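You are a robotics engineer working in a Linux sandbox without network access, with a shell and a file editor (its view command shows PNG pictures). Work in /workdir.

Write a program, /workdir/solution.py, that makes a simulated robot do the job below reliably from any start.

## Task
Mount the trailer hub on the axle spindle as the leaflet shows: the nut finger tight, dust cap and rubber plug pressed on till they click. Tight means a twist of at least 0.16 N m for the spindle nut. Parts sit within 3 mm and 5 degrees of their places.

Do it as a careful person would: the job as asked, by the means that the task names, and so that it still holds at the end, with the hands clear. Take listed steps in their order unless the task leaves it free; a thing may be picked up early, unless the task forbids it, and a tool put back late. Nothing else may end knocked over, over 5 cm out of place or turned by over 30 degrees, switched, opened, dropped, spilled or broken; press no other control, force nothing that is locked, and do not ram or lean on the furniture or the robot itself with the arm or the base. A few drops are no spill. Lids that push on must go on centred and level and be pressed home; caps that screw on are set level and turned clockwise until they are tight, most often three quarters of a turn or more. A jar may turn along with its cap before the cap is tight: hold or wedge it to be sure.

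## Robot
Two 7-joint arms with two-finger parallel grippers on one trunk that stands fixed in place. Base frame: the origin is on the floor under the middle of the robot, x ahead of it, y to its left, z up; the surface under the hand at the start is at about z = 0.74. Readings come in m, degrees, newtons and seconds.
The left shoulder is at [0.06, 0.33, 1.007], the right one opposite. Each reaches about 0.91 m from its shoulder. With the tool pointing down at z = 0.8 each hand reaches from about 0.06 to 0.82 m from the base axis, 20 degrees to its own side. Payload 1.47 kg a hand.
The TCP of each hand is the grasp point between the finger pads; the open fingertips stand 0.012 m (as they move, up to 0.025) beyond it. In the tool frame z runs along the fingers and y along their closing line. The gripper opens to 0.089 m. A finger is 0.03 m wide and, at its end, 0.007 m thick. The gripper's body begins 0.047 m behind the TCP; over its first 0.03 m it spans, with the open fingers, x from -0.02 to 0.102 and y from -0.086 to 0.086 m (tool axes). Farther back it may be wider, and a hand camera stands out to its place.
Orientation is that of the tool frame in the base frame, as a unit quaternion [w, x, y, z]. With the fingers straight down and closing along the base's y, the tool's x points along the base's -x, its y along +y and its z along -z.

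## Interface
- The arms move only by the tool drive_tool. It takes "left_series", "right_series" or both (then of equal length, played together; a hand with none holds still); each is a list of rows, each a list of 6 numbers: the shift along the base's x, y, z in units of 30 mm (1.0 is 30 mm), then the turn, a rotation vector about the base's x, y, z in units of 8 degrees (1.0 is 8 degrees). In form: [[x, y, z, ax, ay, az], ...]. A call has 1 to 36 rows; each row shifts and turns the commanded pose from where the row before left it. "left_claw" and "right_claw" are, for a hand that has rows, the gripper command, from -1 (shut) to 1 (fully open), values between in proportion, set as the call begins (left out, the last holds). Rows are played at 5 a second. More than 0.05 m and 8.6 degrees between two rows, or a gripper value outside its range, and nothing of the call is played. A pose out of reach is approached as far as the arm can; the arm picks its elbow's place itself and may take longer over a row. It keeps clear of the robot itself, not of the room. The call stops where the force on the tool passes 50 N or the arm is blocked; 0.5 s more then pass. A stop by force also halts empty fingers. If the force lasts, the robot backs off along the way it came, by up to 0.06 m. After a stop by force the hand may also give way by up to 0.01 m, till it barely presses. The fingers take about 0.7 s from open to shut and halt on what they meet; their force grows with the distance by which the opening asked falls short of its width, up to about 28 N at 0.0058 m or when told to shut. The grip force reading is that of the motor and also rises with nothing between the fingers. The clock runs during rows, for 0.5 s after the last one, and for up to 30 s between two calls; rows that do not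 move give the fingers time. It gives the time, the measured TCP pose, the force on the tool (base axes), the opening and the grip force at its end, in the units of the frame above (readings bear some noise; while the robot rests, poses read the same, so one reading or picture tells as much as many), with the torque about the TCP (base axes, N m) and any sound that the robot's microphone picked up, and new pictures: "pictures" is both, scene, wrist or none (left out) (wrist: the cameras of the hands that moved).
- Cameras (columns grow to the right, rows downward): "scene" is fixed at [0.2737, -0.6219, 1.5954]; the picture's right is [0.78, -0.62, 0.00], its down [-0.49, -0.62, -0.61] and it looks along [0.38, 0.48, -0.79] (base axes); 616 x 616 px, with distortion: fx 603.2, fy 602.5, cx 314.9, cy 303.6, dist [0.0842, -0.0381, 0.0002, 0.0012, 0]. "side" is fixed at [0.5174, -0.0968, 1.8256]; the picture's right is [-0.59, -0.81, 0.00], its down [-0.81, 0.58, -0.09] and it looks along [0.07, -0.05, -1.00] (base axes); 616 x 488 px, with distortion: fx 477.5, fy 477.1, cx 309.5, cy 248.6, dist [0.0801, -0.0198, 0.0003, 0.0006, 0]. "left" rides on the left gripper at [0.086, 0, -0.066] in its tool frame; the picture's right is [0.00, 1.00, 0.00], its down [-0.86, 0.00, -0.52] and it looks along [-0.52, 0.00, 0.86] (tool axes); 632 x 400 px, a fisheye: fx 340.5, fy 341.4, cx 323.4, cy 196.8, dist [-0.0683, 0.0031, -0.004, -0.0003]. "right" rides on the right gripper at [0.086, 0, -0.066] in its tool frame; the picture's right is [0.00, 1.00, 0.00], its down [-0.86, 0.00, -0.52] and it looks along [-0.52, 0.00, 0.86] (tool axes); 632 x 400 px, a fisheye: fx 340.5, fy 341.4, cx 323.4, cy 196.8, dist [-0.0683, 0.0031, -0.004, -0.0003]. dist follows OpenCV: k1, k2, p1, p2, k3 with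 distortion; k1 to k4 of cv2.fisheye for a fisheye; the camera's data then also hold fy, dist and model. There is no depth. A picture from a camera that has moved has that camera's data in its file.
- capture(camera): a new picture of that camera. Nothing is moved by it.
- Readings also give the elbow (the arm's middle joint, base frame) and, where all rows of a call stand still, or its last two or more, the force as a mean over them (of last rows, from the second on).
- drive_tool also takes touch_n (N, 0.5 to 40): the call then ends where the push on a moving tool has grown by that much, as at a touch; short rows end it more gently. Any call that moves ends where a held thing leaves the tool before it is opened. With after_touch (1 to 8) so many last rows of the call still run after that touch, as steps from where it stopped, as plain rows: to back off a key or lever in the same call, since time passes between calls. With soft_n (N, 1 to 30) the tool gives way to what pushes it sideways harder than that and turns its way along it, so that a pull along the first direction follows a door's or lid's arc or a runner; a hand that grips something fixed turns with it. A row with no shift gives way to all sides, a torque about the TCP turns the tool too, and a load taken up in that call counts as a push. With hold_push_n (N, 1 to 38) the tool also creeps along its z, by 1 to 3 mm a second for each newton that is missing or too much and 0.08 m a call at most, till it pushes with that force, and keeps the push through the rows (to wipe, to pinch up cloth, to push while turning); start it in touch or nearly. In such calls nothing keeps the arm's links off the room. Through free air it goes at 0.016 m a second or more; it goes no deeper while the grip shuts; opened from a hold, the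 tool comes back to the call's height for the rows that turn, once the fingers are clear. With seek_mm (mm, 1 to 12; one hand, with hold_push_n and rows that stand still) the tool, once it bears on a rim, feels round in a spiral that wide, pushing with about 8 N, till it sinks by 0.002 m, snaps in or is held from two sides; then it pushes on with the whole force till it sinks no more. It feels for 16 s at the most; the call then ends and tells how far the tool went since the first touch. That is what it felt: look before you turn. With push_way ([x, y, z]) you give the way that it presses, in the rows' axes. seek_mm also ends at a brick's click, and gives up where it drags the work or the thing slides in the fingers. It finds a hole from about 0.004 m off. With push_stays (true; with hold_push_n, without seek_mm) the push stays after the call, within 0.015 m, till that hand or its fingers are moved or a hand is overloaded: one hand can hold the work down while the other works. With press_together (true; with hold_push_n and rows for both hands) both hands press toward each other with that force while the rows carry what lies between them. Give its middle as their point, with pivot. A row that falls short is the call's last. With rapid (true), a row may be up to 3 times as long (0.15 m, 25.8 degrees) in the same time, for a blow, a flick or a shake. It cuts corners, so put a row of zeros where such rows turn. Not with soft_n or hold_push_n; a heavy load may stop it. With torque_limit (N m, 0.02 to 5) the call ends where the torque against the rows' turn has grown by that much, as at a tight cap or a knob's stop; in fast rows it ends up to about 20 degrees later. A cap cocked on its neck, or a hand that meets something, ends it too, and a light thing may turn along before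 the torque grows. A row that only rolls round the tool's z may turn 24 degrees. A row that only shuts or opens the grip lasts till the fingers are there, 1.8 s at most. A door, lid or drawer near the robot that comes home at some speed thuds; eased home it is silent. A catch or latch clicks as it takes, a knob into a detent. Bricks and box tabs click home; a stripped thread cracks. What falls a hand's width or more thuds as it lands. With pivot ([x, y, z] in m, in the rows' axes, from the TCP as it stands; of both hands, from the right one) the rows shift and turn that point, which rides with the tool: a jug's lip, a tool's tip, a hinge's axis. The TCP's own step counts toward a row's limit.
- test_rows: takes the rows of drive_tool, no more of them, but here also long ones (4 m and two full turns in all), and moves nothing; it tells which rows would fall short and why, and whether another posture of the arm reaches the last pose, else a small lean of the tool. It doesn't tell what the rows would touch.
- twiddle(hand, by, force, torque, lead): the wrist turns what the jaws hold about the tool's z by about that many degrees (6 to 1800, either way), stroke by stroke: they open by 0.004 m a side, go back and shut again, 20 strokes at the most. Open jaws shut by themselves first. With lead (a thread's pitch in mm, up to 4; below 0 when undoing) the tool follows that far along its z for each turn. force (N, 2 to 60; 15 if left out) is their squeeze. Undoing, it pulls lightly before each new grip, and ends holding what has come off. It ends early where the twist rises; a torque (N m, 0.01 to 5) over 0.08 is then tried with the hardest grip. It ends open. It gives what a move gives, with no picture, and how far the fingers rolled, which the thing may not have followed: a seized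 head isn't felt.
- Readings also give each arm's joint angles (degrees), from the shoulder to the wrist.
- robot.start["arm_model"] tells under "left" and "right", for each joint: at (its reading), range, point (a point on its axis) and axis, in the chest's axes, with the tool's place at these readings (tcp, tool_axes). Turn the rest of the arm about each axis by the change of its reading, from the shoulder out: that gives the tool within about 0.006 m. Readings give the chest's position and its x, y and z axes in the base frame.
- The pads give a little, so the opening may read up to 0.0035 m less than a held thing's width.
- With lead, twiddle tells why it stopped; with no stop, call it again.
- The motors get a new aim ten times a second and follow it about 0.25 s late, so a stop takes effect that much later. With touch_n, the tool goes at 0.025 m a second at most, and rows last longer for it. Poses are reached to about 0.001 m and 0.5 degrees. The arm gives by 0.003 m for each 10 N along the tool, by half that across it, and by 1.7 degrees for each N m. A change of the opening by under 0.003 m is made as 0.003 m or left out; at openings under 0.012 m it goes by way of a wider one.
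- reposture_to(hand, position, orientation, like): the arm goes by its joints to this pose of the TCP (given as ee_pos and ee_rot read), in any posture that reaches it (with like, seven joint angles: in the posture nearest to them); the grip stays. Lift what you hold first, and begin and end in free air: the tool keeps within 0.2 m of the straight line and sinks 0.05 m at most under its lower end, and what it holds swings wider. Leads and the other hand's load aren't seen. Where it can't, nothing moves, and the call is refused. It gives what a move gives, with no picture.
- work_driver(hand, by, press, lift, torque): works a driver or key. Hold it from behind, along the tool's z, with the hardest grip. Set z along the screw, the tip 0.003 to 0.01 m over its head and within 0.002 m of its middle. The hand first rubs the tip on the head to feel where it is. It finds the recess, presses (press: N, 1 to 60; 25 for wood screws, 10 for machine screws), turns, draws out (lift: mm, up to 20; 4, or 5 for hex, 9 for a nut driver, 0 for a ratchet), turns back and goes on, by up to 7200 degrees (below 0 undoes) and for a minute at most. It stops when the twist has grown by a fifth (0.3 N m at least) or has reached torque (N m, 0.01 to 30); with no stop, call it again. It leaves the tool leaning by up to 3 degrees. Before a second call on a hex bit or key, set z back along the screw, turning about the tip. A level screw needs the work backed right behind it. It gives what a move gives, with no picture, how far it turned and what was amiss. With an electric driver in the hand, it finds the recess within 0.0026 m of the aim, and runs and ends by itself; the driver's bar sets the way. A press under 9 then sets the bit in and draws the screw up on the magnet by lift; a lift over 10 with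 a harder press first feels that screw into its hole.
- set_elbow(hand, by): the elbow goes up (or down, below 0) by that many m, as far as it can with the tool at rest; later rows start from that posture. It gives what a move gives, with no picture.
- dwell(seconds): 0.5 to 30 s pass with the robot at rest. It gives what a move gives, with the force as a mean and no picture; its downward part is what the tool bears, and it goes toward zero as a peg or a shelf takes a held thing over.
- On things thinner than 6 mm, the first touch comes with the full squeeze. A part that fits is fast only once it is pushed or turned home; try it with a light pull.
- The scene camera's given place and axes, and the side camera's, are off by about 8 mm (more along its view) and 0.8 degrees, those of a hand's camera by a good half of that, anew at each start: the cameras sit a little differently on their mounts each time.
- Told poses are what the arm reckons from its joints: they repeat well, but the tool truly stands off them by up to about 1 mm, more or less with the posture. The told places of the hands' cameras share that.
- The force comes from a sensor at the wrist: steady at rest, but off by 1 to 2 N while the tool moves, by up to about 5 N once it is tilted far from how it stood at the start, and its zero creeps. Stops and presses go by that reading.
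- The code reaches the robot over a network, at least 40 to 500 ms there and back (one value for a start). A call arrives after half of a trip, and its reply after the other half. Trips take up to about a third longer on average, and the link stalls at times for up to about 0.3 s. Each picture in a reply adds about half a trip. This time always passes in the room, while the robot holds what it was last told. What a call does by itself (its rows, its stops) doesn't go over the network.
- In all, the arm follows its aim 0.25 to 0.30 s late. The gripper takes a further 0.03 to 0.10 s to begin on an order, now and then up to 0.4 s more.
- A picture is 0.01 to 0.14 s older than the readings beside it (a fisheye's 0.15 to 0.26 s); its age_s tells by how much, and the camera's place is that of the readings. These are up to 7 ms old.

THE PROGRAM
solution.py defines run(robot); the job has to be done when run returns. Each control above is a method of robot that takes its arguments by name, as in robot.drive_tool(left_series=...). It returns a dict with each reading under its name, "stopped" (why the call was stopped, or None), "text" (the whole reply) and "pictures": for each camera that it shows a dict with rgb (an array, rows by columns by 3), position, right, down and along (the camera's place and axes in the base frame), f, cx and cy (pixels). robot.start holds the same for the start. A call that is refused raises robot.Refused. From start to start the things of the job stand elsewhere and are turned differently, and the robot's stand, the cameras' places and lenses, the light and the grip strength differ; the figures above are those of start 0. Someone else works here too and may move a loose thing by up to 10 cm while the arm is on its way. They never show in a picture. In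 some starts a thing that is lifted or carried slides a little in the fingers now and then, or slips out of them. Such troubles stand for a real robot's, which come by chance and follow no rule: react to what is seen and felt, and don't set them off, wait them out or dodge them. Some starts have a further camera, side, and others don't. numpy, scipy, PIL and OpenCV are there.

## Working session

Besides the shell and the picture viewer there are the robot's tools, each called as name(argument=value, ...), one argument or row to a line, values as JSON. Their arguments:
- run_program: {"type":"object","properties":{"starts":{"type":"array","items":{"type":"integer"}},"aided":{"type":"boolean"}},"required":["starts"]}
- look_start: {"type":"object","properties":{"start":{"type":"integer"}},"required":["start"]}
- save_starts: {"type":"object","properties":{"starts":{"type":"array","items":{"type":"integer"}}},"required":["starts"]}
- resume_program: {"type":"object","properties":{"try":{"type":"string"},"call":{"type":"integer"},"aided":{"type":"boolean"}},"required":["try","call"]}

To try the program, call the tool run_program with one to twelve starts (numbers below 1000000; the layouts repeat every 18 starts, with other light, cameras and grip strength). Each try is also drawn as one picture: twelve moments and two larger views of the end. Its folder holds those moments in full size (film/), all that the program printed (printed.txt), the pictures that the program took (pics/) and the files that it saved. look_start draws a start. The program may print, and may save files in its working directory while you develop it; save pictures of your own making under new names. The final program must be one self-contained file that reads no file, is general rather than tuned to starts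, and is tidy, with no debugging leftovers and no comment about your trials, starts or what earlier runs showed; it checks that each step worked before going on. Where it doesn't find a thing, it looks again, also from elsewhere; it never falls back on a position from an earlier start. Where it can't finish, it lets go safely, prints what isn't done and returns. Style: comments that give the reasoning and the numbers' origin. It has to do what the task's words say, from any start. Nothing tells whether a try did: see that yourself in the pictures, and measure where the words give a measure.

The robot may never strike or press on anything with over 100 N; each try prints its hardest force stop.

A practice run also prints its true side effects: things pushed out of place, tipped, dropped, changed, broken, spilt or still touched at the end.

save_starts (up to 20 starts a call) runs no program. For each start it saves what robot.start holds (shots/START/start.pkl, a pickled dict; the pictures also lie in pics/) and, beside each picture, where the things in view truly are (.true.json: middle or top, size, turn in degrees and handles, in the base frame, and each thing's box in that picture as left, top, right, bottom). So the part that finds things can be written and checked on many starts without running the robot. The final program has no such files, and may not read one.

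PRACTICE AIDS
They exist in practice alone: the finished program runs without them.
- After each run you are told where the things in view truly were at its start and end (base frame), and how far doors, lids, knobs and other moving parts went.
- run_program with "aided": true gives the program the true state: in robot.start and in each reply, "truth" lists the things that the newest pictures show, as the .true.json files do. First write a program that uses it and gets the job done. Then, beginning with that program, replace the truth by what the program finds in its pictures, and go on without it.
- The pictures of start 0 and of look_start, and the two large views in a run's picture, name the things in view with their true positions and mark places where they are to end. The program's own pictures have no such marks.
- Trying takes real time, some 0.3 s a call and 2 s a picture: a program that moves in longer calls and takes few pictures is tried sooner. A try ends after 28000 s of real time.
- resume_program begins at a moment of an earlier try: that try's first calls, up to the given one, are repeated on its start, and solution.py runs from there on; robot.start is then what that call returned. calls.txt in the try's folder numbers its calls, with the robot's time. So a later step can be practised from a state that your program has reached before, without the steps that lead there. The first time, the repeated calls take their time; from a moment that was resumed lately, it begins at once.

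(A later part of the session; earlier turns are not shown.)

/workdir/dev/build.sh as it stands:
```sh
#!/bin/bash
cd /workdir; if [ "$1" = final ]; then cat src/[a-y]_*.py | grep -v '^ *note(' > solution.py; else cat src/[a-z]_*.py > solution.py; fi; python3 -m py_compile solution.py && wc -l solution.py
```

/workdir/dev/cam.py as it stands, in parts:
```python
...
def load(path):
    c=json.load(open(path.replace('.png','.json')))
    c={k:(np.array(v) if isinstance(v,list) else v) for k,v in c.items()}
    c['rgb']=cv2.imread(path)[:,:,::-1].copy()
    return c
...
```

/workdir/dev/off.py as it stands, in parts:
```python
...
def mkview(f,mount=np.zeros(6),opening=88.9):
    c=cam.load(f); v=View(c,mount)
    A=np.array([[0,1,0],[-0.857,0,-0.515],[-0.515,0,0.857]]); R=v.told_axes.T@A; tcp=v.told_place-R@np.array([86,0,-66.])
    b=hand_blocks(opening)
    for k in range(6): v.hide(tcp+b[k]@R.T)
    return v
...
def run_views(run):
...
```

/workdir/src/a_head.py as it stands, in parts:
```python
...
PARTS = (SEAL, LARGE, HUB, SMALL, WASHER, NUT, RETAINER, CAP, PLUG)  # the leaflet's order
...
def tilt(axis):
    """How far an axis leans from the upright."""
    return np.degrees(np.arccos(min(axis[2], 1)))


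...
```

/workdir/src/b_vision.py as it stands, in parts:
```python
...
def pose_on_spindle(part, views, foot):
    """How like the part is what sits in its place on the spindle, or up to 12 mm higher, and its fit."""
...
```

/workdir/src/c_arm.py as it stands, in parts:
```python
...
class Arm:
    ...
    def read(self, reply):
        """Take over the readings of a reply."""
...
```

```bash
cd /workdir; cat > /tmp/insp.py <<'EOF'
import sys; sys.path[:0]=['/workdir/dev']
exec(open('/workdir/dev/off.py').read())
def note(*a): pass
BY={p.name:p for p in PARTS}
for run in sys.argv[1:]:
    calls,W,view=run_views(run)
    log=open(f'/workdir/runs/{run}/log.txt').read()
    SP={h:np.array([float(x) for x in a.split()]) for h,a in re.findall(r'spindle (\w+) \[.*?\] \[(.*?)\]',log)}
    out=[]
    for n,name,rest in re.findall(r'(\d+) inspect (.*?) \[(.*)',log):
        ks=[k for k in sorted(W) if k<=int(n)][-2:]
        sc,fit=pose_on_spindle(BY[name],[view(k) for k in ks],SP[W[ks[0]][0]])
        o=rest.split(']')[1].split()
        out.append('%s %s/%s>%.1f/%.2f'%(name.split()[-1][:5],o[0],o[2],tilt(fit.axis),sc))
    print(run,' | '.join(out),flush=True)
EOF
(python3 /tmp/insp.py 049_start229 049_start230 049_start231 049_start234 049_start222 > /tmp/n1.txt 2>&1 &) ; python3 /tmp/insp.py 047_start220 047_start221 047_start222 047_start223 047_start224 ; sleep 15; cat /tmp/n1.txt
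```

```text
047_start220 seal 0.58/0.49718425>0.4/0.49 | beari 0.55/0.3632654>0.6/0.36 | hub 0.15/0.5756969>0.1/0.58 | beari 0.37/0.41725948>0.4/0.42 | washe 1.61/0.2810549>1.5/0.28 | nut 0.30/0.31812248>0.3/0.36 | retai 0.59/0.36956817>0.6/0.37 | cap 0.36/0.6840691>1.3/0.67 | cap 1.55/0.6156196>1.5/0.61 | plug 0.27/0.7340583>0.3/0.73 | plug 0.39/0.7703042>0.4/0.77
047_start221 seal 0.66/0.47787082>0.6/0.48 | beari 1.10/0.29747224>0.1/0.30 | hub 0.06/0.59655404>0.1/0.60 | beari 0.17/0.4569584>0.2/0.46 | washe 1.74/0.2750415>1.8/0.28 | nut 1.99/0.35155502>2.1/0.35 | retai 0.48/0.38223028>0.5/0.38 | cap 1.34/0.611441>1.4/0.61 | cap 0.36/0.64673847>0.3/0.65 | plug 0.36/0.78034884>0.3/0.78 | plug 0.15/0.7604702>0.2/0.76
047_start222 seal 1.41/0.48583332>1.4/0.49 | beari 0.65/0.34583107>1.0/0.35 | hub 0.01/0.57178175>0.0/0.57 | beari 0.46/0.4481163>0.4/0.45 | washe 3.91/0.14902316>4.0/0.14 | washe 3.29/0.15339166>3.0/0.15 | washe 4.34/0.13888729>4.1/0.14 | washe 4.15/0.11124112>3.9/0.11 | washe 0.41/0.113754734>0.7/0.11 | washe 4.69/0.15276206>5.7/0.18 | washe 4.19/0.12678075>3.8/0.13
047_start223 seal 0.47/0.49147436>0.4/0.49 | beari 0.61/0.2988425>0.4/0.29 | hub 0.03/0.61411583>0.0/0.61 | beari 0.49/0.5312787>0.4/0.53 | washe 3.30/0.33733848>3.4/0.34 | nut 0.57/0.29972625>0.7/0.31 | retai 1.38/0.43450916>1.3/0.43 | cap 1.00/0.6443782>1.0/0.64 | cap 1.56/0.6534177>1.6/0.65 | plug 0.43/0.77889794>0.4/0.78 | plug 0.34/0.8033812>0.4/0.80
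047_start224 seal 0.55/0.44682664>1.3/0.45 | beari 2.67/0.29835385>1.2/0.33 | hub 0.13/0.651474>0.1/0.65 | beari 0.56/0.4658099>0.6/0.47 | washe 3.10/0.2625585>3.1/0.26 | nut 2.71/0.28647804>3.1/0.30 | retai 0.78/0.35640952>0.8/0.36 | cap 0.05/0.67892945>0.1/0.68 | cap 1.29/0.66376835>1.3/0.67 | plug 0.41/0.76249677>0.5/0.76 | plug 0.14/0.7716481>0.1/0.77
049_start229 seal 2.17/0.50437504>2.0/0.50 | beari 1.65/0.35211176>1.6/0.35 | hub 0.29/0.60694844>0.1/0.58 | beari 0.14/0.38934895>0.1/0.39 | washe 2.12/0.29341218>2.9/0.31 | nut 0.99/0.36305186>1.3/0.39 | retai 0.77/0.39419425>0.8/0.39 | cap 1.54/0.6557947>1.6/0.65 | cap 1.54/0.6673904>1.6/0.67 | plug 0.23/0.7461169>0.3/0.75 | plug 0.14/0.7869882>0.1/0.79
049_start230 seal 1.11/0.49688706>1.1/0.50 | beari 1.66/0.3005107>1.7/0.30 | hub 0.17/0.61354727>0.2/0.61 | beari 1.80/0.46189204>1.8/0.46 | washe 2.76/0.32884896>2.6/0.33 | nut 0.90/0.26390755>1.1/0.29 | retai 0.40/0.40169317>0.4/0.40 | cap 1.34/0.5621837>1.4/0.56 | cap 1.53/0.5887612>1.5/0.59 | plug 0.10/0.7417366>0.1/0.74 | plug 0.28/0.80656195>0.3/0.81
049_start231 seal 0.38/0.498695>0.9/0.50 | beari 0.96/0.33877993>1.0/0.34 | hub 0.12/0.5842382>0.1/0.58 | beari 0.46/0.395251>0.5/0.40 | washe 1.08/0.22181714>1.5/0.23 | nut 1.29/0.2539518>1.2/0.29 | retai 0.56/0.37253413>0.6/0.37 | cap 0.02/0.6300925>0.0/0.63 | cap 1.52/0.6330079>1.5/0.63 | plug 0.32/0.76150686>0.3/0.76 | plug 0.85/0.7820474>0.8/0.78
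049_start234 seal 1.61/0.5350187>1.1/0.53 | beari 0.40/0.31214747>0.5/0.31 | hub 0.06/0.57255656>0.0/0.57 | beari 1.53/0.43245265>1.5/0.43 | washe 1.21/0.31428453>2.4/0.32 | nut 0.72/0.2512095>0.8/0.27 | retai 0.83/0.28364477>0.8/0.28 | cap 0.53/0.6751398>0.5/0.68 | cap 1.37/0.66303486>1.4/0.66 | plug 0.15/0.76250654>0.2/0.76 | plug 0.36/0.78748214>0.4/0.79
049_start222 seal 0.71/0.4660644>1.8/0.45 | beari 0.59/0.37591395>0.7/0.38 | hub 0.11/0.58364487>0.1/0.58 | beari 0.31/0.42513818>0.3/0.43 | washe 1.12/0.32963026>1.2/0.33 | nut 1.78/0.2743619>1.9/0.32 | retai 0.87/0.3978744>0.8/0.40 | cap 1.28/0.6248042>1.3/0.62 | cap 0.80/0.6169141>0.9/0.62 | plug 0.41/0.76025903>0.5/0.76 | plug 0.22/0.78777075>0.2/0.79
```

```bash
cd /workdir; grep -nE "inspect|cocked|TROUBLE|mount|spindle" runs/052_start233/log.txt | cut -c1-200 | head -60; ls runs/052_start233/pics | grep png | head -8; ls runs/052_start233/pics | grep -c png
```

```text
12:52 spindle right [ 611.25 -181.25  739.34] [ 611.3  -181.25  741.14] [-0.07  0.96  0.58] [0.11 0.14 0.08] 0.73
13:52 mount right [np.float64(1.883), np.float64(-0.617), np.float64(7.009), np.float64(-0.743), np.float64(0.102), np.float64(0.006)]
19:80 inspect grease seal [0.21 0.18 1.52] 0.66 0.70 0.50890046 err [ 1.4 -1.2 -2.7] t0
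26:106 inspect large bearing [-0.12  0.49  1.78] 1.14 0.58 0.32662213 err [ 1.  -1.  -2.9] t0
33:134 inspect hub [-0.8  -0.41  0.79] 0.07 0.78 0.5677076 err [-1.   1.3 -2.4] t0
40:161 inspect small bearing [ 0.42 -1.05  0.71] 1.69 0.71 0.44005698 err [ 2.7 -1.1 -2.4] t0
52:194 inspect washer [ 0.3  -0.23  1.13] 2.94 0.61 0.27985233 err [ 0.6 -0.4 -2.8] t0
58:   DROP at [0.3407, 0.441, 1.0399] [0.561, -0.0801, 0.8246]: grease seal [ 610 -180  789] t0; large bearing [ 610 -180  802] t0; trailer hub [ 609 -180  824] t0; small bearing [ 610 -180  855] t0; 
59:208 TROUBLE a part slipped out of the right hand
88:295 inspect nut [ 0.42 -0.07  0.84] 1.49 0.53 0.21052794 err [-1.7  1.3 -2. ] t0
94:   DROP at [0.3405, 0.4405, 1.0395] [0.5703, -0.4562, 0.8213]: grease seal [ 610 -180  789] t0; large bearing [ 610 -180  802] t0; trailer hub [ 609 -180  824] t0; thrust washer [ 611 -181  864] t0
95:307 TROUBLE a part slipped out of the right hand
118:389 inspect nut retainer [-0.15  1.13 -0.  ] 0.34 0.77 0.38907844 err [ 1.4 -0.8 -1.1] t0
125:410 inspect nut retainer [-1.01  0.23 -0.11] 0.32 0.76 0.3595341 err [-1.3  1.  -1. ] t0
138:432 TROUBLE the nut retainer does not go on
144:   DROP at [0.3399, 0.44, 1.0403] [0.5628, -0.0673, 0.9285]: trailer hub [ 609 -180  824] t0; small bearing [ 610 -180  855] t0; thrust washer [ 611 -181  864] t0; nut retainer [560 -68 745] t180;
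145:452 TROUBLE a part slipped out of the right hand
171:545 inspect nut retainer [1.18 0.38 4.77] 21.73 0.79 -0.040823027 err [ 1.7  1.  -0.9] t25
173:545 TROUBLE the nut retainer is not seen on the spindle
204:629 inspect nut retainer [2.34 0.65 5.03] 14.49 0.53 0.022226602 err [-1.7  0.2 -1.2] t25
206:629 cocked [  0.86   0.21 138.01] 23.96 0.89
218:676 inspect nut retainer [-0.18 -0.12 -0.28] 0.32 0.74 0.37379098 err [ 1.6 -0.7 -0.9] t0
225:697 inspect nut retainer [ 0.52 -0.71 -0.34] 0.96 0.71 0.3981502 err [-1.4  1.5 -0.8] t0
233:719 inspect nut retainer [-0.37 -0.19  4.75] 18.52 0.76 0.17431003 err [-1.1 -1.4 -0.9] t20
235:719 cocked [ -0.51  -0.25 137.3 ] 19.31 0.78
247:766 inspect nut retainer [ 0.01  0.34 -0.22] 0.45 0.70 0.37579155 err [ 1.2 -1.  -0.9] t0
255:788 inspect nut retainer [ 0.25 -0.21  5.27] 19.64 0.88 0.069120556 err [-2.3  3.  -1.4] t20
257:788 cocked [  0.41  -0.12 137.89] 20.55 0.92
269:835 inspect nut retainer [-0.38 -0.1  -0.13] 0.49 0.74 0.35472336 err [ 1.6 -0.5 -1. ] t0
276:861 inspect dust cap [2.42 1.96 2.03] 6.61 0.75 0.09099891 err [ 1.4  1.5 -0.7] t8
278:861 TROUBLE the dust cap is not seen on the spindle
300:933 inspect dust cap [ 2.31 -0.22  2.16] 8.07 0.80 0.0490933 err [-3.4 -2.2 -0.8] t8
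302:933 TROUBLE the dust cap is not seen on the spindle
318:993 inspect dust cap [3.12 1.23 1.98] 6.12 0.75 0.11691981 err [ 2.2  1.  -0.6] t8
320:993 TROUBLE the dust cap is not seen on the spindle
347:1072 inspect dust cap [3.4  0.77 1.91] 5.81 0.73 0.14156885 err [ 2.8  0.9 -0.6] t8
349:1072 TROUBLE the dust cap is not seen on the spindle
365:1132 inspect dust cap [1.68 0.93 1.48] 7.83 0.68 0.07091158 err [-2.2 -2.5 -0.1] t8
367:1132 TROUBLE the dust cap is not seen on the spindle
396:1213 inspect dust cap [3.11 0.99 2.06] 6.38 0.75 0.10135139 err [ 2.5  1.1 -0.7] t8
398:1213 cocked [  1.22  -0.16 119.1 ] 8.21 0.75
410:1259 inspect dust cap [ 0.26 -0.78 -0.04] 1.30 0.75 0.62807006 err [ 2.8 -1.1 -0.6] t0
412:1279 inspect dust cap [ 0.57 -1.15 -1.13] 1.30 0.76 0.6372269 err [-3.3  1.3 -0.5] t0
419:1306 inspect rubber plug [-0.54  1.1  -0.36] 0.53 1.00 0.7505181 err [ 1.1 -1.3 -0.3] t0
421:1325 inspect rubber plug [-0.37  1.01 -1.56] 0.59 1.00 0.77961403 err [-2.2  1.2 -0.1] t0
422:END trailer hub [ 609 -180  824] t0; small bearing [ 610 -180  855] t0; thrust washer [ 610 -180  864] t0; nut retainer [ 610 -180  878] t0; spindle nut [ 610 -180  874] t0; dust cap [ 609 -180  8
1001_right.png
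1003_right.png
1005_right.png
1007_right.png
1009_right.png
1011_right.png
1013_right.png
1015_right.png
308
```

```bash
cd /workdir; cat > /tmp/insp2.py <<'EOF'
import sys; sys.path[:0]=['/workdir/dev']
exec(open('/workdir/dev/off.py').read())
def note(*a): pass
d='/workdir/runs/052_start233'
calls=pickle.load(open(d+'/calls.pkl','rb'))
fs=sorted((f for f in glob.glob(d+'/pics/*.png') if '/000_' not in f),key=lambda f:int(f.split('/')[-1].split('_')[0]))
caps=[c for c in calls if c[1]=='capture']
print(len(caps),len(fs),fs[:3],[c[0] for c in caps[-3:]],fs[-3:])
P={c[0]:(f,c) for c,f in zip(caps[::-1],fs[::-1])}
M=np.array([1.883,-0.617,7.009,-0.743,0.102,0.006]); SP=np.array([611.3,-181.25,741.14])
BY={p.name:p for p in PARTS}
log=open(d+'/log.txt').read()
for n,name,rest in re.findall(r'(\d+) inspect (.*?) \[(.*)',log):
    if int(n)<380: continue
    ks=[k for k in sorted(P) if k<=int(n)][-2:]
    V=[mkview(P[k][0],M) for k in ks]
    sc,fit=pose_on_spindle(BY[name],V,SP)
    print(n,name,rest[:45],rest[-4:],'>> %.1f %.2f share %.2f'%(tilt(fit.axis),sc,fit.share),fit.place-SP,flush=True)
EOF
python3 /tmp/insp2.py
```

```text
407 308 ['/workdir/runs/052_start233/pics/423_right.png', '/workdir/runs/052_start233/pics/430_right.png', '/workdir/runs/052_start233/pics/432_right.png'] [1323, 1325, 1328] ['/workdir/runs/052_start233/pics/1398_right.png', '/workdir/runs/052_start233/pics/1400_right.png', '/workdir/runs/052_start233/pics/1403_scene.png']
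389 nut retainer -0.15  1.13 -0.  ] 0.34 0.77 0.38907844 err [ ] t0 >> 0.3 0.39 share 0.75 [ -0.15   1.12 132.49]
410 nut retainer -1.01  0.23 -0.11] 0.32 0.76 0.3595341 err [- ] t0 >> 0.4 0.36 share 0.75 [ -0.99   0.22 132.39]
545 nut retainer 1.18 0.38 4.77] 21.73 0.79 -0.040823027 err [  t25 >> 21.6 0.64 share 0.80 [  1.2    0.4  137.27]
629 nut retainer 2.34 0.65 5.03] 14.49 0.53 0.022226602 err [-  t25 >> 15.2 0.50 share 0.56 [  2.21   0.6  137.53]
676 nut retainer -0.18 -0.12 -0.28] 0.32 0.74 0.37379098 err [ ] t0 >> 0.4 0.37 share 0.73 [ -0.18  -0.13 132.23]
697 nut retainer  0.52 -0.71 -0.34] 0.96 0.71 0.3981502 err [- ] t0 >> 0.9 0.40 share 0.71 [  0.5   -0.71 132.17]
719 nut retainer -0.37 -0.19  4.75] 18.52 0.76 0.17431003 err   t20 >> 18.5 0.66 share 0.76 [ -0.37  -0.2  137.26]
766 nut retainer  0.01  0.34 -0.22] 0.45 0.70 0.37579155 err [ ] t0 >> 0.4 0.38 share 0.70 [ -0.     0.32 132.29]
788 nut retainer  0.25 -0.21  5.27] 19.64 0.88 0.069120556 err  t20 >> 19.6 0.65 share 0.87 [  0.25  -0.21 137.78]
835 nut retainer -0.38 -0.1  -0.13] 0.49 0.74 0.35472336 err [ ] t0 >> 0.5 0.35 share 0.75 [ -0.38  -0.1  132.37]
861 dust cap 2.42 1.96 2.03] 6.61 0.75 0.09099891 err [ 1. ] t8 >> 7.5 0.58 share 0.78 [  0.93   1.59 118.94]
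933 dust cap  2.31 -0.22  2.16] 8.07 0.80 0.0490933 err [- ] t8 >> 8.0 0.59 share 0.74 [  0.86   0.32 118.34]
993 dust cap 3.12 1.23 1.98] 6.12 0.75 0.11691981 err [ 2. ] t8 >> 8.0 0.58 share 0.74 [  0.76   0.65 118.2 ]
1072 dust cap 3.4  0.77 1.91] 5.81 0.73 0.14156885 err [ 2. ] t8 >> 8.0 0.59 share 0.71 [  0.59   0.36 118.18]
1132 dust cap 1.68 0.93 1.48] 7.83 0.68 0.07091158 err [-2. ] t8 >> 7.8 0.60 share 0.70 [  0.9    0.5  118.48]
1213 dust cap 3.11 0.99 2.06] 6.38 0.75 0.10135139 err [ 2. ] t8 >> 7.5 0.60 share 0.75 [  0.71   2.15 118.88]
1259 dust cap  0.26 -0.78 -0.04] 1.30 0.75 0.62807006 err [ ] t0 >> 1.3 0.63 share 0.75 [ -0.47  -1.21 116.97]
1279 dust cap  0.57 -1.15 -1.13] 1.30 0.76 0.6372269 err [- ] t0 >> 1.3 0.64 share 0.78 [ -0.13  -1.5  115.89]
1306 rubber plug -0.54  1.1  -0.36] 0.53 1.00 0.7505181 err [  ] t0 >> 0.5 0.75 share 1.00 [ -0.76  -0.47 154.64]
1325 rubber plug -0.37  1.01 -1.56] 0.59 1.00 0.77961403 err [ ] t0 >> 0.4 0.78 share 0.99 [ -0.63  -0.58 153.44]
```

```bash
cd /workdir; cp -r src src_v9; dev/build.sh
```

```text
1829 solution.py
```

run_program(
  starts=[236,237,238,239,240,241,242,243],
  aided=true,
)

```text
start 236: the program ran to its end; ended at 1064 s after 406 calls; force stops 0; side effects: none; picture: runs/053_start236/film.png
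truly, at the start (base frame, m): grease seal middle [0.604, -0.412, 0.744], turned 107.0 degrees; large bearing middle [0.639, 0.433, 0.748], turned 4.0 degrees; trailer hub middle [0.459, -0.053, 0.778], turned -76.0 degrees; small bearing middle [0.691, -0.396, 0.747], turned 58.0 degrees; thrust washer middle [0.604, -0.177, 0.762], turned -109.0 degrees; nut retainer middle [0.399, -0.37, 0.745], turned 148.0 degrees; spindle nut middle [0.68, 0.316, 0.747], turned 36.0 degrees; dust cap middle [0.72, -0.2, 0.76], turned -173.0 degrees; grease plug middle [0.694, 0.126, 0.746], turned -21.0 degrees; washer rest middle [0.604, -0.177, 0.75], turned -109.0 degrees
truly, at the end (base frame, m): grease seal middle [0.61, -0.031, 0.789], turned 139.0 degrees; large bearing middle [0.61, -0.03, 0.802], turned -38.0 degrees; trailer hub middle [0.609, -0.03, 0.824], turned -94.0 degrees; small bearing middle [0.61, -0.03, 0.855], turned 103.0 degrees; thrust washer middle [0.61, -0.03, 0.864], turned -48.0 degrees; nut retainer middle [0.611, -0.03, 0.878], turned -171.0 degrees; spindle nut middle [0.61, -0.03, 0.874], turned -12.0 degrees; dust cap middle [0.609, -0.03, 0.877], turned -177.0 degrees; grease plug middle [0.609, -0.03, 0.901], turned -32.0 degrees
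All parts are mounted.
406 calls; ['83 TROUBLE a part slipped out of the right hand']

start 237: the program ran to its end; ended at 835 s after 368 calls; force stops 0; side effects: none; picture: runs/053_start237/film.png
truly, at the start (base frame, m): grease seal middle [0.456, -0.304, 0.744], turned 75.0 degrees; large bearing middle [0.732, 0.247, 0.748], turned 119.0 degrees; trailer hub middle [0.526, 0.159, 0.778], turned 96.0 degrees; small bearing middle [0.539, -0.085, 0.747], turned 103.0 degrees; thrust washer middle [0.526, -0.204, 0.762], turned -68.0 degrees; nut retainer middle [0.708, -0.165, 0.745], turned 6.0 degrees; spindle nut middle [0.678, 0.166, 0.747], turned -101.0 degrees; dust cap middle [0.589, -0.337, 0.76], turned 125.0 degrees; grease plug middle [0.554, 0.314, 0.746], turned 105.0 degrees; washer rest middle [0.526, -0.204, 0.75], turned -68.0 degrees
truly, at the end (base frame, m): grease seal middle [0.61, 0.02, 0.789], turned 109.0 degrees; large bearing middle [0.61, 0.02, 0.802], turned 101.0 degrees; trailer hub middle [0.609, 0.02, 0.824], turned 93.0 degrees; small bearing middle [0.61, 0.02, 0.855], turned 165.0 degrees; thrust washer middle [0.61, 0.02, 0.864], turned -48.0 degrees; nut retainer middle [0.609, 0.021, 0.878], turned 15.0 degrees; spindle nut middle [0.61, 0.02, 0.874], turned -131.0 degrees; dust cap middle [0.609, 0.02, 0.877], turned 155.0 degrees; grease plug middle [0.609, 0.02, 0.901], turned 74.0 degrees; washer rest middle [0.526, -0.204, 0.75], turned -68.0 degrees
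All parts are mounted.
368 calls; []

start 238: the program ran to its end; ended at 823 s after 387 calls; force stops 0; side effects: none; picture: runs/053_start238/film.png
truly, at the start (base frame, m): grease seal middle [0.625, -0.317, 0.744], turned -78.0 degrees; large bearing middle [0.487, -0.084, 0.748], turned -178.0 degrees; trailer hub middle [0.685, 0.177, 0.778], turned 169.0 degrees; small bearing middle [0.712, -0.228, 0.747], turned -153.0 degrees; thrust washer middle [0.538, -0.2, 0.762], turned -109.0 degrees; nut retainer middle [0.401, -0.05, 0.745], turned -56.0 degrees; spindle nut middle [0.5, 0.295, 0.747], turned -80.0 degrees; dust cap middle [0.418, -0.224, 0.76], turned -74.0 degrees; grease plug middle [0.508, 0.236, 0.746], turned 13.0 degrees
truly, at the end (base frame, m): grease seal middle [0.61, -0.03, 0.789], turned -42.0 degrees; large bearing middle [0.61, -0.03, 0.802], turned -163.0 degrees; trailer hub middle [0.61, -0.03, 0.824], turned -177.0 degrees; small bearing middle [0.61, -0.03, 0.855], turned -136.0 degrees; thrust washer middle [0.61, -0.03, 0.864], turned -76.0 degrees; nut retainer middle [0.61, -0.03, 0.878], turned -67.0 degrees; spindle nut middle [0.61, -0.03, 0.874], turned -57.0 degrees; dust cap middle [0.61, -0.03, 0.877], turned -64.0 degrees; grease plug middle [0.61, -0.03, 0.901], turned 2.0 degrees; washer rest middle [0.538, -0.2, 0.75], turned -109.0 degrees
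All parts are mounted.
387 calls; ['101 TROUBLE the large bearing is no longer where it was']

start 239: the program ran to its end; ended at 804 s after 362 calls; force stops 0; side effects: none; picture: runs/053_start239/film.png
truly, at the start (base frame, m): grease seal middle [0.445, -0.435, 0.744], turned -138.0 degrees; large bearing middle [0.444, 0.071, 0.748], turned 151.0 degrees; trailer hub middle [0.604, 0.121, 0.778], turned -128.0 degrees; small bearing middle [0.635, -0.234, 0.747], turned -20.0 degrees; thrust washer middle [0.586, -0.355, 0.762], turned -104.0 degrees; nut retainer middle [0.465, -0.539, 0.745], turned 152.0 degrees; spindle nut middle [0.438, 0.31, 0.747], turned 27.0 degrees; dust cap middle [0.439, -0.254, 0.76], turned 34.0 degrees; grease plug middle [0.608, -0.013, 0.746], turned 58.0 degrees
truly, at the end (base frame, m): grease seal middle [0.51, -0.13, 0.789], turned -95.0 degrees; large bearing middle [0.51, -0.13, 0.802], turned 119.0 degrees; trailer hub middle [0.511, -0.131, 0.824], turned 177.0 degrees; small bearing middle [0.51, -0.13, 0.855], turned -10.0 degrees; thrust washer middle [0.51, -0.13, 0.864], turned -84.0 degrees; nut retainer middle [0.51, -0.131, 0.878], turned -158.0 degrees; spindle nut middle [0.51, -0.13, 0.874], turned -16.0 degrees; dust cap middle [0.511, -0.131, 0.877], turned 44.0 degrees; grease plug middle [0.511, -0.131, 0.901], turned 49.0 degrees; washer rest middle [0.586, -0.355, 0.75], turned -104.0 degrees
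All parts are mounted.
362 calls; []

start 240: the program ran to its end; ended at 921 s after 366 calls; force stops 1, the hardest at 50 N; side effects: none; picture: runs/053_start240/film.png
truly, at the start (base frame, m): grease seal middle [0.573, -0.379, 0.744], turned -168.0 degrees; large bearing middle [0.462, 0.308, 0.748], turned -103.0 degrees; trailer hub middle [0.452, 0.003, 0.778], turned -109.0 degrees; small bearing middle [0.677, -0.34, 0.747], turned 50.0 degrees; thrust washer middle [0.691, -0.168, 0.762], turned -86.0 degrees; nut retainer middle [0.579, -0.264, 0.745], turned -109.0 degrees; spindle nut middle [0.417, 0.133, 0.747], turned 89.0 degrees; dust cap middle [0.497, -0.469, 0.76], turned -39.0 degrees; grease plug middle [0.577, 0.237, 0.746], turned -179.0 degrees; washer rest middle [0.691, -0.168, 0.75], turned -86.0 degrees
truly, at the end (base frame, m): grease seal middle [0.61, -0.03, 0.789], turned -99.0 degrees; large bearing middle [0.61, -0.03, 0.802], turned -136.0 degrees; trailer hub middle [0.609, -0.03, 0.824], turned -88.0 degrees; small bearing middle [0.61, -0.03, 0.855], turned 77.0 degrees; thrust washer middle [0.61, -0.03, 0.864], turned -74.0 degrees; nut retainer middle [0.611, -0.03, 0.877], turned -89.0 degrees; spindle nut middle [0.61, -0.03, 0.873], turned -92.0 degrees; dust cap middle [0.609, -0.03, 0.877], turned 11.0 degrees; grease plug middle [0.609, -0.03, 0.901], turned 161.0 degrees
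All parts are mounted.
366 calls; []

start 241: the program ran to its end; ended at 1374 s after 605 calls; force stops 0; side effects: none; picture: runs/053_start241/film.png
truly, at the start (base frame, m): grease seal middle [0.533, -0.299, 0.744], turned -104.0 degrees; large bearing middle [0.544, 0.108, 0.748], turned -17.0 degrees; trailer hub middle [0.692, 0.03, 0.778], turned -128.0 degrees; small bearing middle [0.523, -0.041, 0.747], turned -74.0 degrees; thrust washer middle [0.651, -0.253, 0.762], turned -91.0 degrees; nut retainer middle [0.605, -0.425, 0.745], turned 13.0 degrees; spindle nut middle [0.637, 0.281, 0.747], turned -125.0 degrees; dust cap middle [0.756, -0.252, 0.76], turned -154.0 degrees; grease plug middle [0.654, 0.156, 0.746], turned -7.0 degrees; washer rest middle [0.651, -0.253, 0.75], turned -91.0 degrees
truly, at the end (base frame, m): grease seal middle [0.659, -0.08, 0.789], turned -104.0 degrees; large bearing middle [0.66, -0.08, 0.802], turned -32.0 degrees; trailer hub middle [0.659, -0.08, 0.824], turned -180.0 degrees; small bearing middle [0.66, -0.08, 0.855], turned -85.0 degrees; thrust washer middle [0.66, -0.081, 0.864], turned -113.0 degrees; nut retainer middle [0.659, -0.08, 0.877], turned 43.0 degrees; spindle nut middle [0.66, -0.08, 0.873], turned 19.0 degrees; dust cap middle [0.659, -0.08, 0.877], turned -145.0 degrees; grease plug middle [0.659, -0.08, 0.901], turned 69.0 degrees
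All parts are mounted.
605 calls; ['497 TROUBLE the rubber plug does not sit in its place']

start 242: the program ran to its end; ended at 919 s after 377 calls; force stops 0; side effects: none; picture: runs/053_start242/film.png
truly, at the start (base frame, m): grease seal middle [0.507, -0.142, 0.744], turned -142.0 degrees; large bearing middle [0.749, 0.367, 0.748], turned -140.0 degrees; trailer hub middle [0.683, 0.193, 0.778], turned 12.0 degrees; small bearing middle [0.632, -0.133, 0.747], turned 47.0 degrees; thrust washer middle [0.583, -0.257, 0.762], turned -55.0 degrees; nut retainer middle [0.589, -0.434, 0.745], turned -97.0 degrees; spindle nut middle [0.55, 0.221, 0.747], turned 84.0 degrees; dust cap middle [0.463, -0.301, 0.76], turned -30.0 degrees; grease plug middle [0.569, 0.093, 0.746], turned 23.0 degrees; washer rest middle [0.583, -0.257, 0.75], turned -55.0 degrees
truly, at the end (base frame, m): grease seal middle [0.66, -0.03, 0.789], turned -118.0 degrees; large bearing middle [0.66, -0.03, 0.802], turned -172.0 degrees; trailer hub middle [0.661, -0.03, 0.824], turned 3.0 degrees; small bearing middle [0.66, -0.03, 0.855], turned 74.0 degrees; thrust washer middle [0.66, -0.029, 0.864], turned -44.0 degrees; nut retainer middle [0.66, -0.03, 0.878], turned -57.0 degrees; spindle nut middle [0.66, -0.03, 0.874], turned 0.0 degrees; dust cap middle [0.661, -0.03, 0.877], turned -3.0 degrees; grease plug middle [0.661, -0.03, 0.901], turned 22.0 degrees; washer rest middle [0.583, -0.257, 0.75], turned -55.0 degrees
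All parts are mounted.
377 calls; []

start 243: the program ran to its end; ended at 794 s after 365 calls; force stops 0; side effects: none; picture: runs/053_start243/film.png
truly, at the start (base frame, m): grease seal middle [0.308, -0.331, 0.744], turned 42.0 degrees; large bearing middle [0.38, 0.283, 0.748], turned 167.0 degrees; trailer hub middle [0.581, 0.334, 0.778], turned -34.0 degrees; small bearing middle [0.475, 0.054, 0.747], turned 48.0 degrees; thrust washer middle [0.414, -0.298, 0.762], turned -104.0 degrees; nut retainer middle [0.449, -0.2, 0.745], turned -54.0 degrees; spindle nut middle [0.616, 0.009, 0.747], turned 101.0 degrees; dust cap middle [0.314, -0.074, 0.76], turned 142.0 degrees; grease plug middle [0.33, 0.02, 0.746], turned 90.0 degrees; washer rest middle [0.414, -0.298, 0.75], turned -104.0 degrees
truly, at the end (base frame, m): grease seal middle [0.51, -0.08, 0.789], turned 75.0 degrees; large bearing middle [0.51, -0.08, 0.802], turned 137.0 degrees; trailer hub middle [0.51, -0.079, 0.824], turned -93.0 degrees; small bearing middle [0.51, -0.08, 0.855], turned 33.0 degrees; thrust washer middle [0.51, -0.08, 0.864], turned -75.0 degrees; nut retainer middle [0.51, -0.08, 0.878], turned 3.0 degrees; spindle nut middle [0.51, -0.08, 0.874], turned 121.0 degrees; dust cap middle [0.51, -0.079, 0.877], turned 158.0 degrees; grease plug middle [0.51, -0.079, 0.901], turned 70.0 degrees; washer rest middle [0.414, -0.298, 0.75], turned -104.0 degrees
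All parts are mounted.
365 calls; []
```

```bash
cd /workdir; grep -nE "50 N|force" runs/053_start240/log.txt | cut -c1-420 | head; echo; sed -n '/choose rubber plug/,$p' runs/053_start241/log.txt | sed -E 's/np.float64//g; s/  +/ /g' | cut -c1-210 | head -120
```

```text
48:   201 [play<lower] stopped in row 16 (right hand): the force on the tool passed its limit at 50 N (the readings are from after the stop); the commanded pose is now the measured one

325 choose rubber plug left [657.36 154.78 768.03 160. -10. ] True [-8.43 0. 27.23] -10
331 traced [654.5 155.5 739.75] [653.49 155.7 739.16] 1.00 err [-0.4 0.5 0.3] t0
337 gripped 30.80 9.50 [-8.51 -0. 27.09]
342 held rubber plug 31.60 10.50 [0.15 0.16 0.03] 0.63 err [-0.5 0.1 0.9] t0
346 settled [ -0.09 0.76 162.27]
347 lowered [ -0.29 0.46 156.87] [ 0.2 -0.3 1.1]
354 inspect rubber plug [-0.37 0.07 0.15] 4.29 0.94 0.774341 err [-0.6 0.3 1.1] t6
361 gripped 31.30 11.00 [ 0.07 0. 27.13]
363 held rubber plug 31.30 11.00 [-1.54 0.42 -0. ] 0.37 err [-0.1 0.1 1.4] t6
367 settled [ 0.43 -0.33 161.84]
368 lowered [ 0.06 -0.86 154.94] [ 0.8 -0.1 -0.2]
374 inspect rubber plug [ 0.97 -1.19 -0.72] 0.23 0.99 0.7827901 err [-0.1 0.9 1. ] t0
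381 gripped 32.10 13.20 [-0.06 0. 27.77]
383 held rubber plug 32.10 13.50 [-0.55 0.97 -0. ] 0.60 err [0.1 1.3 1.3] t0
387 settled [ 0.2 0.09 161.39]
388 lowered [ 0.2 0.39 155.89] [0.2 0.3 0. ]
394 inspect rubber plug [ 0.76 -1.42 -0.45] 0.09 0.98 0.78195727 err [ 0.2 -0.6 0.7] t0
401 gripped 31.60 13.20 [ 0.37 0. 27.61]
403 held rubber plug 31.60 13.10 [-0.64 0.78 -0. ] 0.62 err [-0.3 0.3 0.8] t0
407 settled [ 0.2 0.04 161.84]
408 lowered [ 0.36 -1.31 155.45] [ 1.3 -1.3 -0.8]
414 inspect rubber plug [ 0.73 -1.38 -0.7 ] 0.09 0.99 0.7834314 err [ 0.2 -0.6 1. ] t0
421 gripped 31.60 11.10 [-0.07 -0. 27.76]
423 held rubber plug 31.60 10.20 [-1. 0.38 -0. ] 0.62 err [-0.8 0.5 1.1] t0
427 settled [ -0.2 -0.25 162.6 ]
428 lowered [ -0.4 0.05 155.8 ] [1. 0.7 0.3]
434 inspect rubber plug [-0.69 0.49 0.68] 5.31 0.96 0.7630407 err [ 0.1 -0.2 0.6] t6
441 gripped 32.10 13.80 [-0.39 0. 27.61]
442 spot [ 540.27 70.27 767.36 -135. 0. ]
455 silhouette rubber plug [540.09 68.08 746.25] [0. 0. 1.] 0.00 0.80 flat 0.80
455 pose rubber plug [540.09 68.08 739.75] [(False, 0.87, array([539.56, 69.26, 741.61]), 2, 0.99), (True, 0.85, array([539.68, 69.3 , 739.66]), 2, 0.99), (False, 0.84, array([539.6 , 68.71, 741.75]), 6, 0.96)]
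455 stem 0.028427172
455 examined rubber plug True [539.61 69.27 746.25] 0.00 true [540. 69. 746.] t0
455 choose rubber plug right [ 539.61 69.27 767.02 -140. 0. ] True [ 0. 0. 27.27] 0
460 traced [541.11 69.77 739.75] [540.73 69.39 740.36] 1.00 err [ 0.8 0.2 -0.9] t0
466 gripped 31.30 10.00 [-0.28 0. 28.05]
471 held rubber plug 32.10 12.90 [ 0.01 1.07 -0. ] 0.53 err [ 0.5 0.9 -0.4] t0
475 settled [ 0.31 0.51 161.3 ]
476 lowered [ 1.32 -1.34 155.2 ] [ 0.9 -1.7 0.5]
482 inspect rubber plug [ 0.58 -1.17 -0.58] 0.11 1.00 0.79632074 err [-0.8 0.2 0.8] t0
 494 [play<press] heard: snap
497 TROUBLE the rubber plug does not sit in its place
514 stray [631. -19.] 0.2931727
520 silhouette rubber plug [619.4 -23.94 756.79] [ 0.1 -0.96 0.26] 75.00 0.22 flat 0.17
520 pose rubber plug [630.62 -16.46 739.75] []
520 stray [ 689. -153.] 0.24096385
526 silhouette rubber plug [ 718.62 -147.57 756.76] [-0.94 -0.2 0.26] 75.00 0.22 flat 0.20
526 pose rubber plug [ 686.81 -147.57 739.75] []
526 stray [ 659. -141.] 0.14056224
543 stray [ 689. -153.] 0.24096385
543 stray [ 659. -141.] 0.14056224
550 silhouette rubber plug [ 675.62 -136.94 764.57] [0.3 0.92 0.26] 75.00 0.12 flat 0.11
550 pose rubber plug [ 657.5 -146. 739.75] []
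550 stray [ 717. -137.] 0.12449799
556 silhouette rubber plug [ 724.48 -137.37 756.79] [0.1 0.96 0.26] 75.00 0.26 flat 0.23
556 pose rubber plug [ 717. -135.5 739.75] []
556 stray [ 729. -107.] 0.036144577
562 silhouette rubber plug [ 725.26 -136.94 756.79] [0.1 0.96 0.26] 75.00 0.25 flat 0.20
562 pose rubber plug [ 729. -107. 739.75] []
562 stray [ 605. -147.] 0.016064256
568 silhouette rubber plug [ 609.52 -144.4 755.51] [0.91 0.41 0. ] 90.00 0.23 flat 0.20
568 pose rubber plug [ 602. -135. 739.75] []
578 pose rubber plug [711.75 -80.25 830.75] []
578 pose rubber plug [696.52 -43.48 830.75] []
578 pose rubber plug [659.75 -28.25 830.75] []
578 pose rubber plug [622.98 -43.48 830.75] []
578 pose rubber plug [607.75 -80.25 830.75] []
578 pose rubber plug [ 622.98 -117.02 830.75] []
578 pose rubber plug [ 659.75 -132.25 830.75] []
578 pose rubber plug [ 696.52 -117.02 830.75] []
578 pose rubber plug [659.75 -80.25 897.75] [(False, 0.64, array([659.76, -80.28, 895.61]), 1, 0.99), (True, 0.36, array([662.09, -79.17, 896.63]), 1, 0.62), (True, 0.47, array([660.72, -78.47, 905.28]), 48, 0.
578 stem 0.07319863
582 inspect rubber plug [ 0.85 -1.82 -1.61] 0.42 0.95 0.79971707 err [-0.6 0.6 0.9] t0
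602 inspect rubber plug [ 0.91 -1.64 -1.39] 0.29 0.98 0.81088597 err [ 0.5 -0.7 0.7] t0
END grease seal [659 -80 789] t0; large bearing [660 -80 802] t0; trailer hub [659 -80 824] t0; small bearing [660 -80 855] t0; thrust washer [660 -81 864] t0; nut retainer [659 -80 877] t0; spindle nut [660 -8
```

```bash
cd /workdir; grep -E "inspect (hub|dust)|spindle (left|right)|^END" runs/053_start241/log.txt | sed -E 's/np.float64//g; s/  +/ /g' | cut -c1-400; echo; sed -n 40,54p runs/053_start240/log.txt | sed -E 's/np.float64//g; s/  +/ /g' | cut -c1-200; echo;  for d in runs/04[4-9]_* runs/053*; do echo -n "${d#runs/} "; grep -E "inspect rubber" $d/log.txt | sed -E 's/ +/ /g; s/^[0-9]+ inspect rubber plug //; s/\] ([0-9.]+) [0-9.]+ [0-9.]+ err \[.*\]/] \1/' | tr '\n' '|'; echo; done | cut -c1-260
```

```text
44 spindle left [659.75 -80.25 739.75] [659.69 -80.02 739.75] [-0.11 0.07 0.04] [0.08 0.08 0.05] 0.75
61 spindle right [659.75 -80.25 739.75] [660.4 -80.49 740.24] [-0.2 -0.4 -0.24] [0.18 0.13 0.08] 0.78
145 inspect hub [-0.63 0.21 -0.07] 0.03 0.82 0.6377992 err [-0.6 0.6 -0.7] t0
305 inspect dust cap [ 0.53 -0.69 -0.14] 1.28 0.78 0.6453212 err [-1. -0.1 0.4] t0
325 inspect dust cap [-0.87 1.75 -1.58] 1.49 0.76 0.6460779 err [-1.4 -0.5 0.9] t0
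END grease seal [659 -80 789] t0; large bearing [660 -80 802] t0; trailer hub [659 -80 824] t0; small bearing [660 -80 855] t0; thrust washer [660 -81 864] t0; nut retainer [659 -80 877] t0; spindle nut [660 -80 873] t0; dust cap [659 -80 877] t0; grease plug [659 -80 901] t0

172 settled [ 0.14 -0.32 154.2 ]
174 lowered [ 0.34 -0.62 118.8 ] [0.1 0.4 0.4]
180 inspect small bearing [ 0.27 -0. 0.18] 0.63 0.75 0.47559178 err [-0.4 1. 0.3] t0
180 choose washer right [ 693. -167.63 781.16 -166. -10. ] True [-7.13 0. 19.69] -10
184 traced [ 689. -168. 760.53] [ 689.29 -167.77 759.95] 0.87 err [-1.7 -0.6 0.3] t0
190 gripped 37.20 16.40 [-7.18 0. 19.95]
195 held washer 37.20 16.20 [ 0.12 -0.04 0.02] 0.64 err [-0.9 -0.7 0.9] t1
199 settled [ 0.27 -0.52 152.97]
 201 [play<lower] stopped in row 16 (right hand): the force on the tool passed its limit at 50 N (the readings are from after the stop); the commanded pose is now the measured one
201 lowered [ -0.16 0.22 128.68] [-0.7 0.2 1.2]
207 inspect washer [ 0.02 0.62 -0. ] 1.99 0.50 0.33197927 err [-1.1 0.9 0.5] t0
207 choose nut right [ 416.5 132.5 768.53 -120.61 0. ] True [ 0. 0. 28.99] 0
211 traced [415. 133. 739.53] [415.06 132.34 739.05] 1.00 err [-1.6 -1.3 0.5] t0
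218 gripped 27.20 16.70 [-0.09 -0. 29.07]
223 held nut 26.90 16.50 [0.28 0.07 0. ] 0.97 err [-0.6 -0.8 0.5] t1

044_start137 
044_start139 
044_start147 
044_start149 [-0.36 0.56 0.12] 0.55 t0|[-0.23 1.15 -1.05] 0.26 t0|
045_start206 [-0.35 0.26 -0.12] 0.34 t0|[-0.57 0.77 -1.18] 0.45 t0|
045_start207 [1.13 0.29 0.02] 0.40 t0|[ 1.02 0.22 -1.05] 0.27 t0|
045_start208 [-0.61 0.96 0.01] 0.30 t0|[-0.19 1.1 -1.24] 0.61 t0|
045_start209 [-0.47 0.64 -0.4 ] 0.18 t0|[-0.17 1.06 -1.38] 0.22 t0|
045_start210 [-0.1 0.46 0.12] 0.39 t0|[-0.13 1.09 -1. ] 0.23 t0|
045_start211 [ 0.73 0.67 -0.1 ] 0.29 t0|[ 0.47 0.97 -1.29] 0.07 t0|
045_start212 [0.04 0.55 0.14] 0.49 t0|[-0.08 1.03 -1.2 ] 0.54 t0|
045_start213 [0.44 0.71 0.2 ] 0.26 t0|[ 0.15 0.64 -1.11] 0.46 t0|
045_start214 [ 0.28 0.33 -0.1 ] 0.32 t0|[ 0.22 0.47 -1.13] 0.29 t0|
045_start215 [-0.44 0.2 0.03] 0.30 t0|[-0.24 0.64 -1.38] 0.27 t0|
046_start216 [0.1 0.91 0.03] 0.99 t0|[-0.27 0.69 -1.01] 0.43 t0|
046_start217 [ 0.05 0.53 -0.43] 0.36 t0|[-0.35 0.68 -1.27] 0.41 t0|
046_start218 [ 0.37 -0.33 0.13] 0.49 t0|[ 0.65 -0.59 -0.85] 0.41 t0|
046_start219 [-0.07 -0.34 0.04] 0.21 t0|[ 0.06 -0.72 -1.23] 0.22 t0|
046_start228 [-0.21 -0.52 0.22] 0.75 t0|[ 0.19 -0.75 -1.02] 0.45 t0|
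046_start246 [-0.38 0.8 -0.14] 0.06 t0|[-0.15 0.65 -0.57] 0.36 t0|
047_start220 [ 0.82 -0.75 0.2 ] 0.27 t0|[ 0.7 -1.25 -0.95] 0.39 t0|
047_start221 [ 0.23 -0. -0.01] 0.36 t0|[ 0.13 -0.51 -1.15] 0.15 t0|
047_start222 
047_start223 [-0.6 0.6 -0.43] 0.43 t0|[-0.68 0.69 -1.54] 0.34 t0|
047_start224 [-0.17 0.45 -0.03] 0.41 t0|[-0.31 0.69 -1.2 ] 0.14 t0|
047_start225 [ 0.09 0.51 -0.14] 0.04 t0|[ 0.04 0.88 -1.04] 0.40 t0|
047_start226 [-0.85 0.86 0.04] 0.07 t0|[-0.88 1.1 -1.11] 0.45 t0|
047_start227 [-0.59 0.43 -0.03] 0.66 t0|[-0.74 0.35 -1.11] 0.09 t0|
048_start222 
049_start222 [-0.43 0.18 -0.31] 0.41 t0|[-0.31 0.38 -1.4 ] 0.22 t0|
049_start229 [0.59 0.29 0.25] 0.23 t0|[ 0.81 0.51 -1.06] 0.14 t0|
049_start230 [-0.54 0.32 -0.11] 0.10 t0|[ 1.28 1.92 -1.27] 0.28 t0|
049_start231 [-0.28 0.19 -0.16] 0.32 t0|[-0.14 0.37 -1.32] 0.85 t0|
049_start232 [-0.76 0.52 -0.25] 0.16 t0|[-0.45 0.65 -1.4 ] 0.15 t0|
049_start233 
049_start234 [ 0.63 -0.63 0.15] 0.15 t0|[ 0.71 -0.62 -0.71] 0.36 t0|
049_start235 [-0.25 0.74 0.1 ] 0.33 t0|[-0.47 0.78 -1.33] 0.30 t0|
053_start236 [ 0.16 -0.65 0.06] 0.16 t0|[ 0.53 -0.73 -1.29] 0.13 t0|
053_start237 [ 0.04 0.54 -0.46] 0.28 t0|[ 0.02 0.76 -1.52] 0.47 t0|
053_start238 [ 0.17 0.14 -0.3 ] 0.31 t0|[-0.4 0.3 -1.77] 0.29 t0|
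053_start239 [-0.05 0.42 -0.32] 0.35 t0|[-0.18 0.61 -1.69] 0.14 t0|
053_start240 [-0.24 0.09 -0.47] 0.37 t0|[ 0.05 0.02 -1.74] 0.20 t0|
053_start241 [-0.37 0.07 0.15] 4.29 t6|[ 0.97 -1.19 -0.72] 0.23 t0|[ 0.76 -1.42 -0.45] 0.09 t0|[ 0.73 -1.38 -0.7 ] 0.09 t0|[-0.69 0.49 0.68] 5.31 t6|[ 0.58 -1.17 -0.58] 0.11 t0|[ 0.85 -1.82 -1.61] 0.42 t0|[ 0.91 -1.64 -1.39] 0.29 t0|
053_start242 [ 0.21 0.15 -0.28] 0.24 t0|[ 0.55 -0.65 -1.43] 0.54 t0|
053_start243 [ 0.52 0.28 -0.4 ] 0.19 t0|[ 1.18 0.42 -1.52] 0.41 t0|
```

```bash
cd /workdir; for f in runs/0[3-5]*/log.txt; do awk -v f=$f '/choose/{p=$3" "$4" "$NF} /passed its limit/{print f, p, substr($0,1,130)}' $f; done | cut -c1-220; 
python3 - <<'EOF'
import re,glob,collections,numpy as np
D=collections.defaultdict(list)
for d in sorted(glob.glob('/workdir/runs/04[5-9]_*')+glob.glob('/workdir/runs/053_*')):
    part=None
    for l in open(d+'/log.txt'):
        m=re.match(r'\d+ choose (.*?) (left|right) .* (-?\d+)$',l.strip())
        if m: part=(m.group(1),m.group(3))
        m=re.match(r'\d+ lowered \[(.*?)\] \[(.*?)\]',l)
        if m and part: D[part].append(float(m.group(1).split()[2]))
for k,v in sorted(D.items()):
    if k[0] in('washer','small bearing'): print(k,len(v),np.round(sorted(v),1))
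EOF
```

```text
runs/034_start145/log.txt grease seal -22.32    131 [play<move] stopped in row 3 (right hand): the force on the tool passed its limit at 50 N (the readings are from after the 
runs/034_start145/log.txt grease seal -22.32 131 TROUBLE the right arm was stopped in row 3 (right hand): the force on the tool passed its limit at 50 N (the readings are from
runs/053_start240/log.txt washer right -10    201 [play<lower] stopped in row 16 (right hand): the force on the tool passed its limit at 50 N (the readings are from after th
('small bearing', '0') 38 [117.6 117.9 117.9 118.  118.1 118.2 118.3 118.4 118.5 118.5 118.5 118.6
 118.6 118.6 118.6 118.7 118.7 118.7 118.8 118.8 118.8 118.8 118.8 118.9
 119.  119.  119.  119.  119.  119.  119.1 119.2 119.2 119.2 119.4 119.5
 119.5 119.6]
('small bearing', '10') 2 [119.9 120.1]
('washer', '-10') 6 [128.7 129.1 138.5 141.9 141.9 144. ]
('washer', '0') 46 [123.7 123.8 123.8 124.  124.2 124.4 126.8 127.  127.2 127.3 127.5 127.6
 127.7 127.7 127.7 127.8 127.9 128.  128.  128.  128.1 128.3 128.3 128.4
 128.4 128.4 128.5 128.5 128.6 128.6 128.6 128.7 128.8 128.8 129.1 129.2
 129.2 138.  138.1 138.1 139.7 141.3 142.  142.2 143.7 144.6]
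```

```bash
cd /workdir; cat > /tmp/captop.py <<'EOF'
import sys; sys.path[:0]=['/workdir/dev']
exec(open('/workdir/dev/off.py').read())
def note(*a): pass
BY={p.name:p for p in PARTS}
for run in sys.argv[1:]:
    calls,W,view=run_views(run)
    log=open(f'/workdir/runs/{run}/log.txt').read()
    SP={h:np.array([float(x) for x in a.split()]) for h,a in re.findall(r'spindle (\w+) \[.*?\] \[(.*?)\]',log)}
    I=re.findall(r'(\d+) inspect (.*?) \[(.*)',log); out={}
    for name in('dust cap','rubber plug'):
        n=[i for i in I if i[1]==name][-1 if name=='dust cap' else 0][0]
        if run=='053_start241' and name!='dust cap': n=394
        ks=[k for k in sorted(W) if k<=int(n)][-2:]; sp=SP[W[ks[0]][0]]
        sc,fit=pose_on_spindle(BY[name],[view(k) for k in ks],sp)
        out[name]=(fit.place-sp,fit.place+BY[name].height*fit.axis-sp)
    p=out['rubber plug'][0]
    print(run,'plug-capfoot',(p-out['dust cap'][0])[:2],'plug-captop',(p-out['dust cap'][1])[:2],flush=True)
EOF
(python3 /tmp/captop.py 049_start229 049_start230 049_start231 049_start234 049_start222 053_start236 053_start237 053_start238 053_start239 > /tmp/n1.txt 2>&1 &) ; python3 /tmp/captop.py 047_start220 047_start221 047_start223 047_start224 047_start226 053_start240 053_start241 053_start242 053_start243; sleep 5; cat /tmp/n1.txt
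```

```text
047_start220 plug-capfoot [ 0.77 -0.77] plug-captop [0.35 0.25]
047_start221 plug-capfoot [0.26 0.02] plug-captop [0.12 0.23]
047_start223 plug-capfoot [-0.61  0.62] plug-captop [ 0.13 -0.24]
047_start224 plug-capfoot [-0.21  0.43] plug-captop [ 0.16 -0.41]
047_start226 plug-capfoot [-0.85  0.83] plug-captop [-0.11  0.04]
053_start240 plug-capfoot [-0.22  0.1 ] plug-captop [-0.19  0.07]
053_start241 plug-capfoot [-0.76  0.24] plug-captop [-0.04 -0.22]
053_start242 plug-capfoot [0.03 0.32] plug-captop [-0.07  0.57]
053_start243 plug-capfoot [0.59 0.25] plug-captop [-0.28 -0.07]
049_start229 plug-capfoot [0.62 0.29] plug-captop [ 0.06 -0.67]
049_start230 plug-capfoot [-0.52  0.32] plug-captop [-0.07 -0.68]
049_start231 plug-capfoot [-0.3   0.19] plug-captop [ 0.35 -0.7 ]
049_start234 plug-capfoot [ 0.66 -0.62] plug-captop [-0.18 -0.07]
049_start222 plug-capfoot [-0.46  0.27] plug-captop [ 0.04 -0.15]
053_start236 plug-capfoot [ 0.19 -0.67] plug-captop [-0.39  0.07]
053_start237 plug-capfoot [0.08 0.46] plug-captop [ 0.12 -0.19]
053_start238 plug-capfoot [0.22 0.08] plug-captop [ 0.84 -0.35]
053_start239 plug-capfoot [-0.07  0.4 ] plug-captop [ 0.29 -0.33]
```

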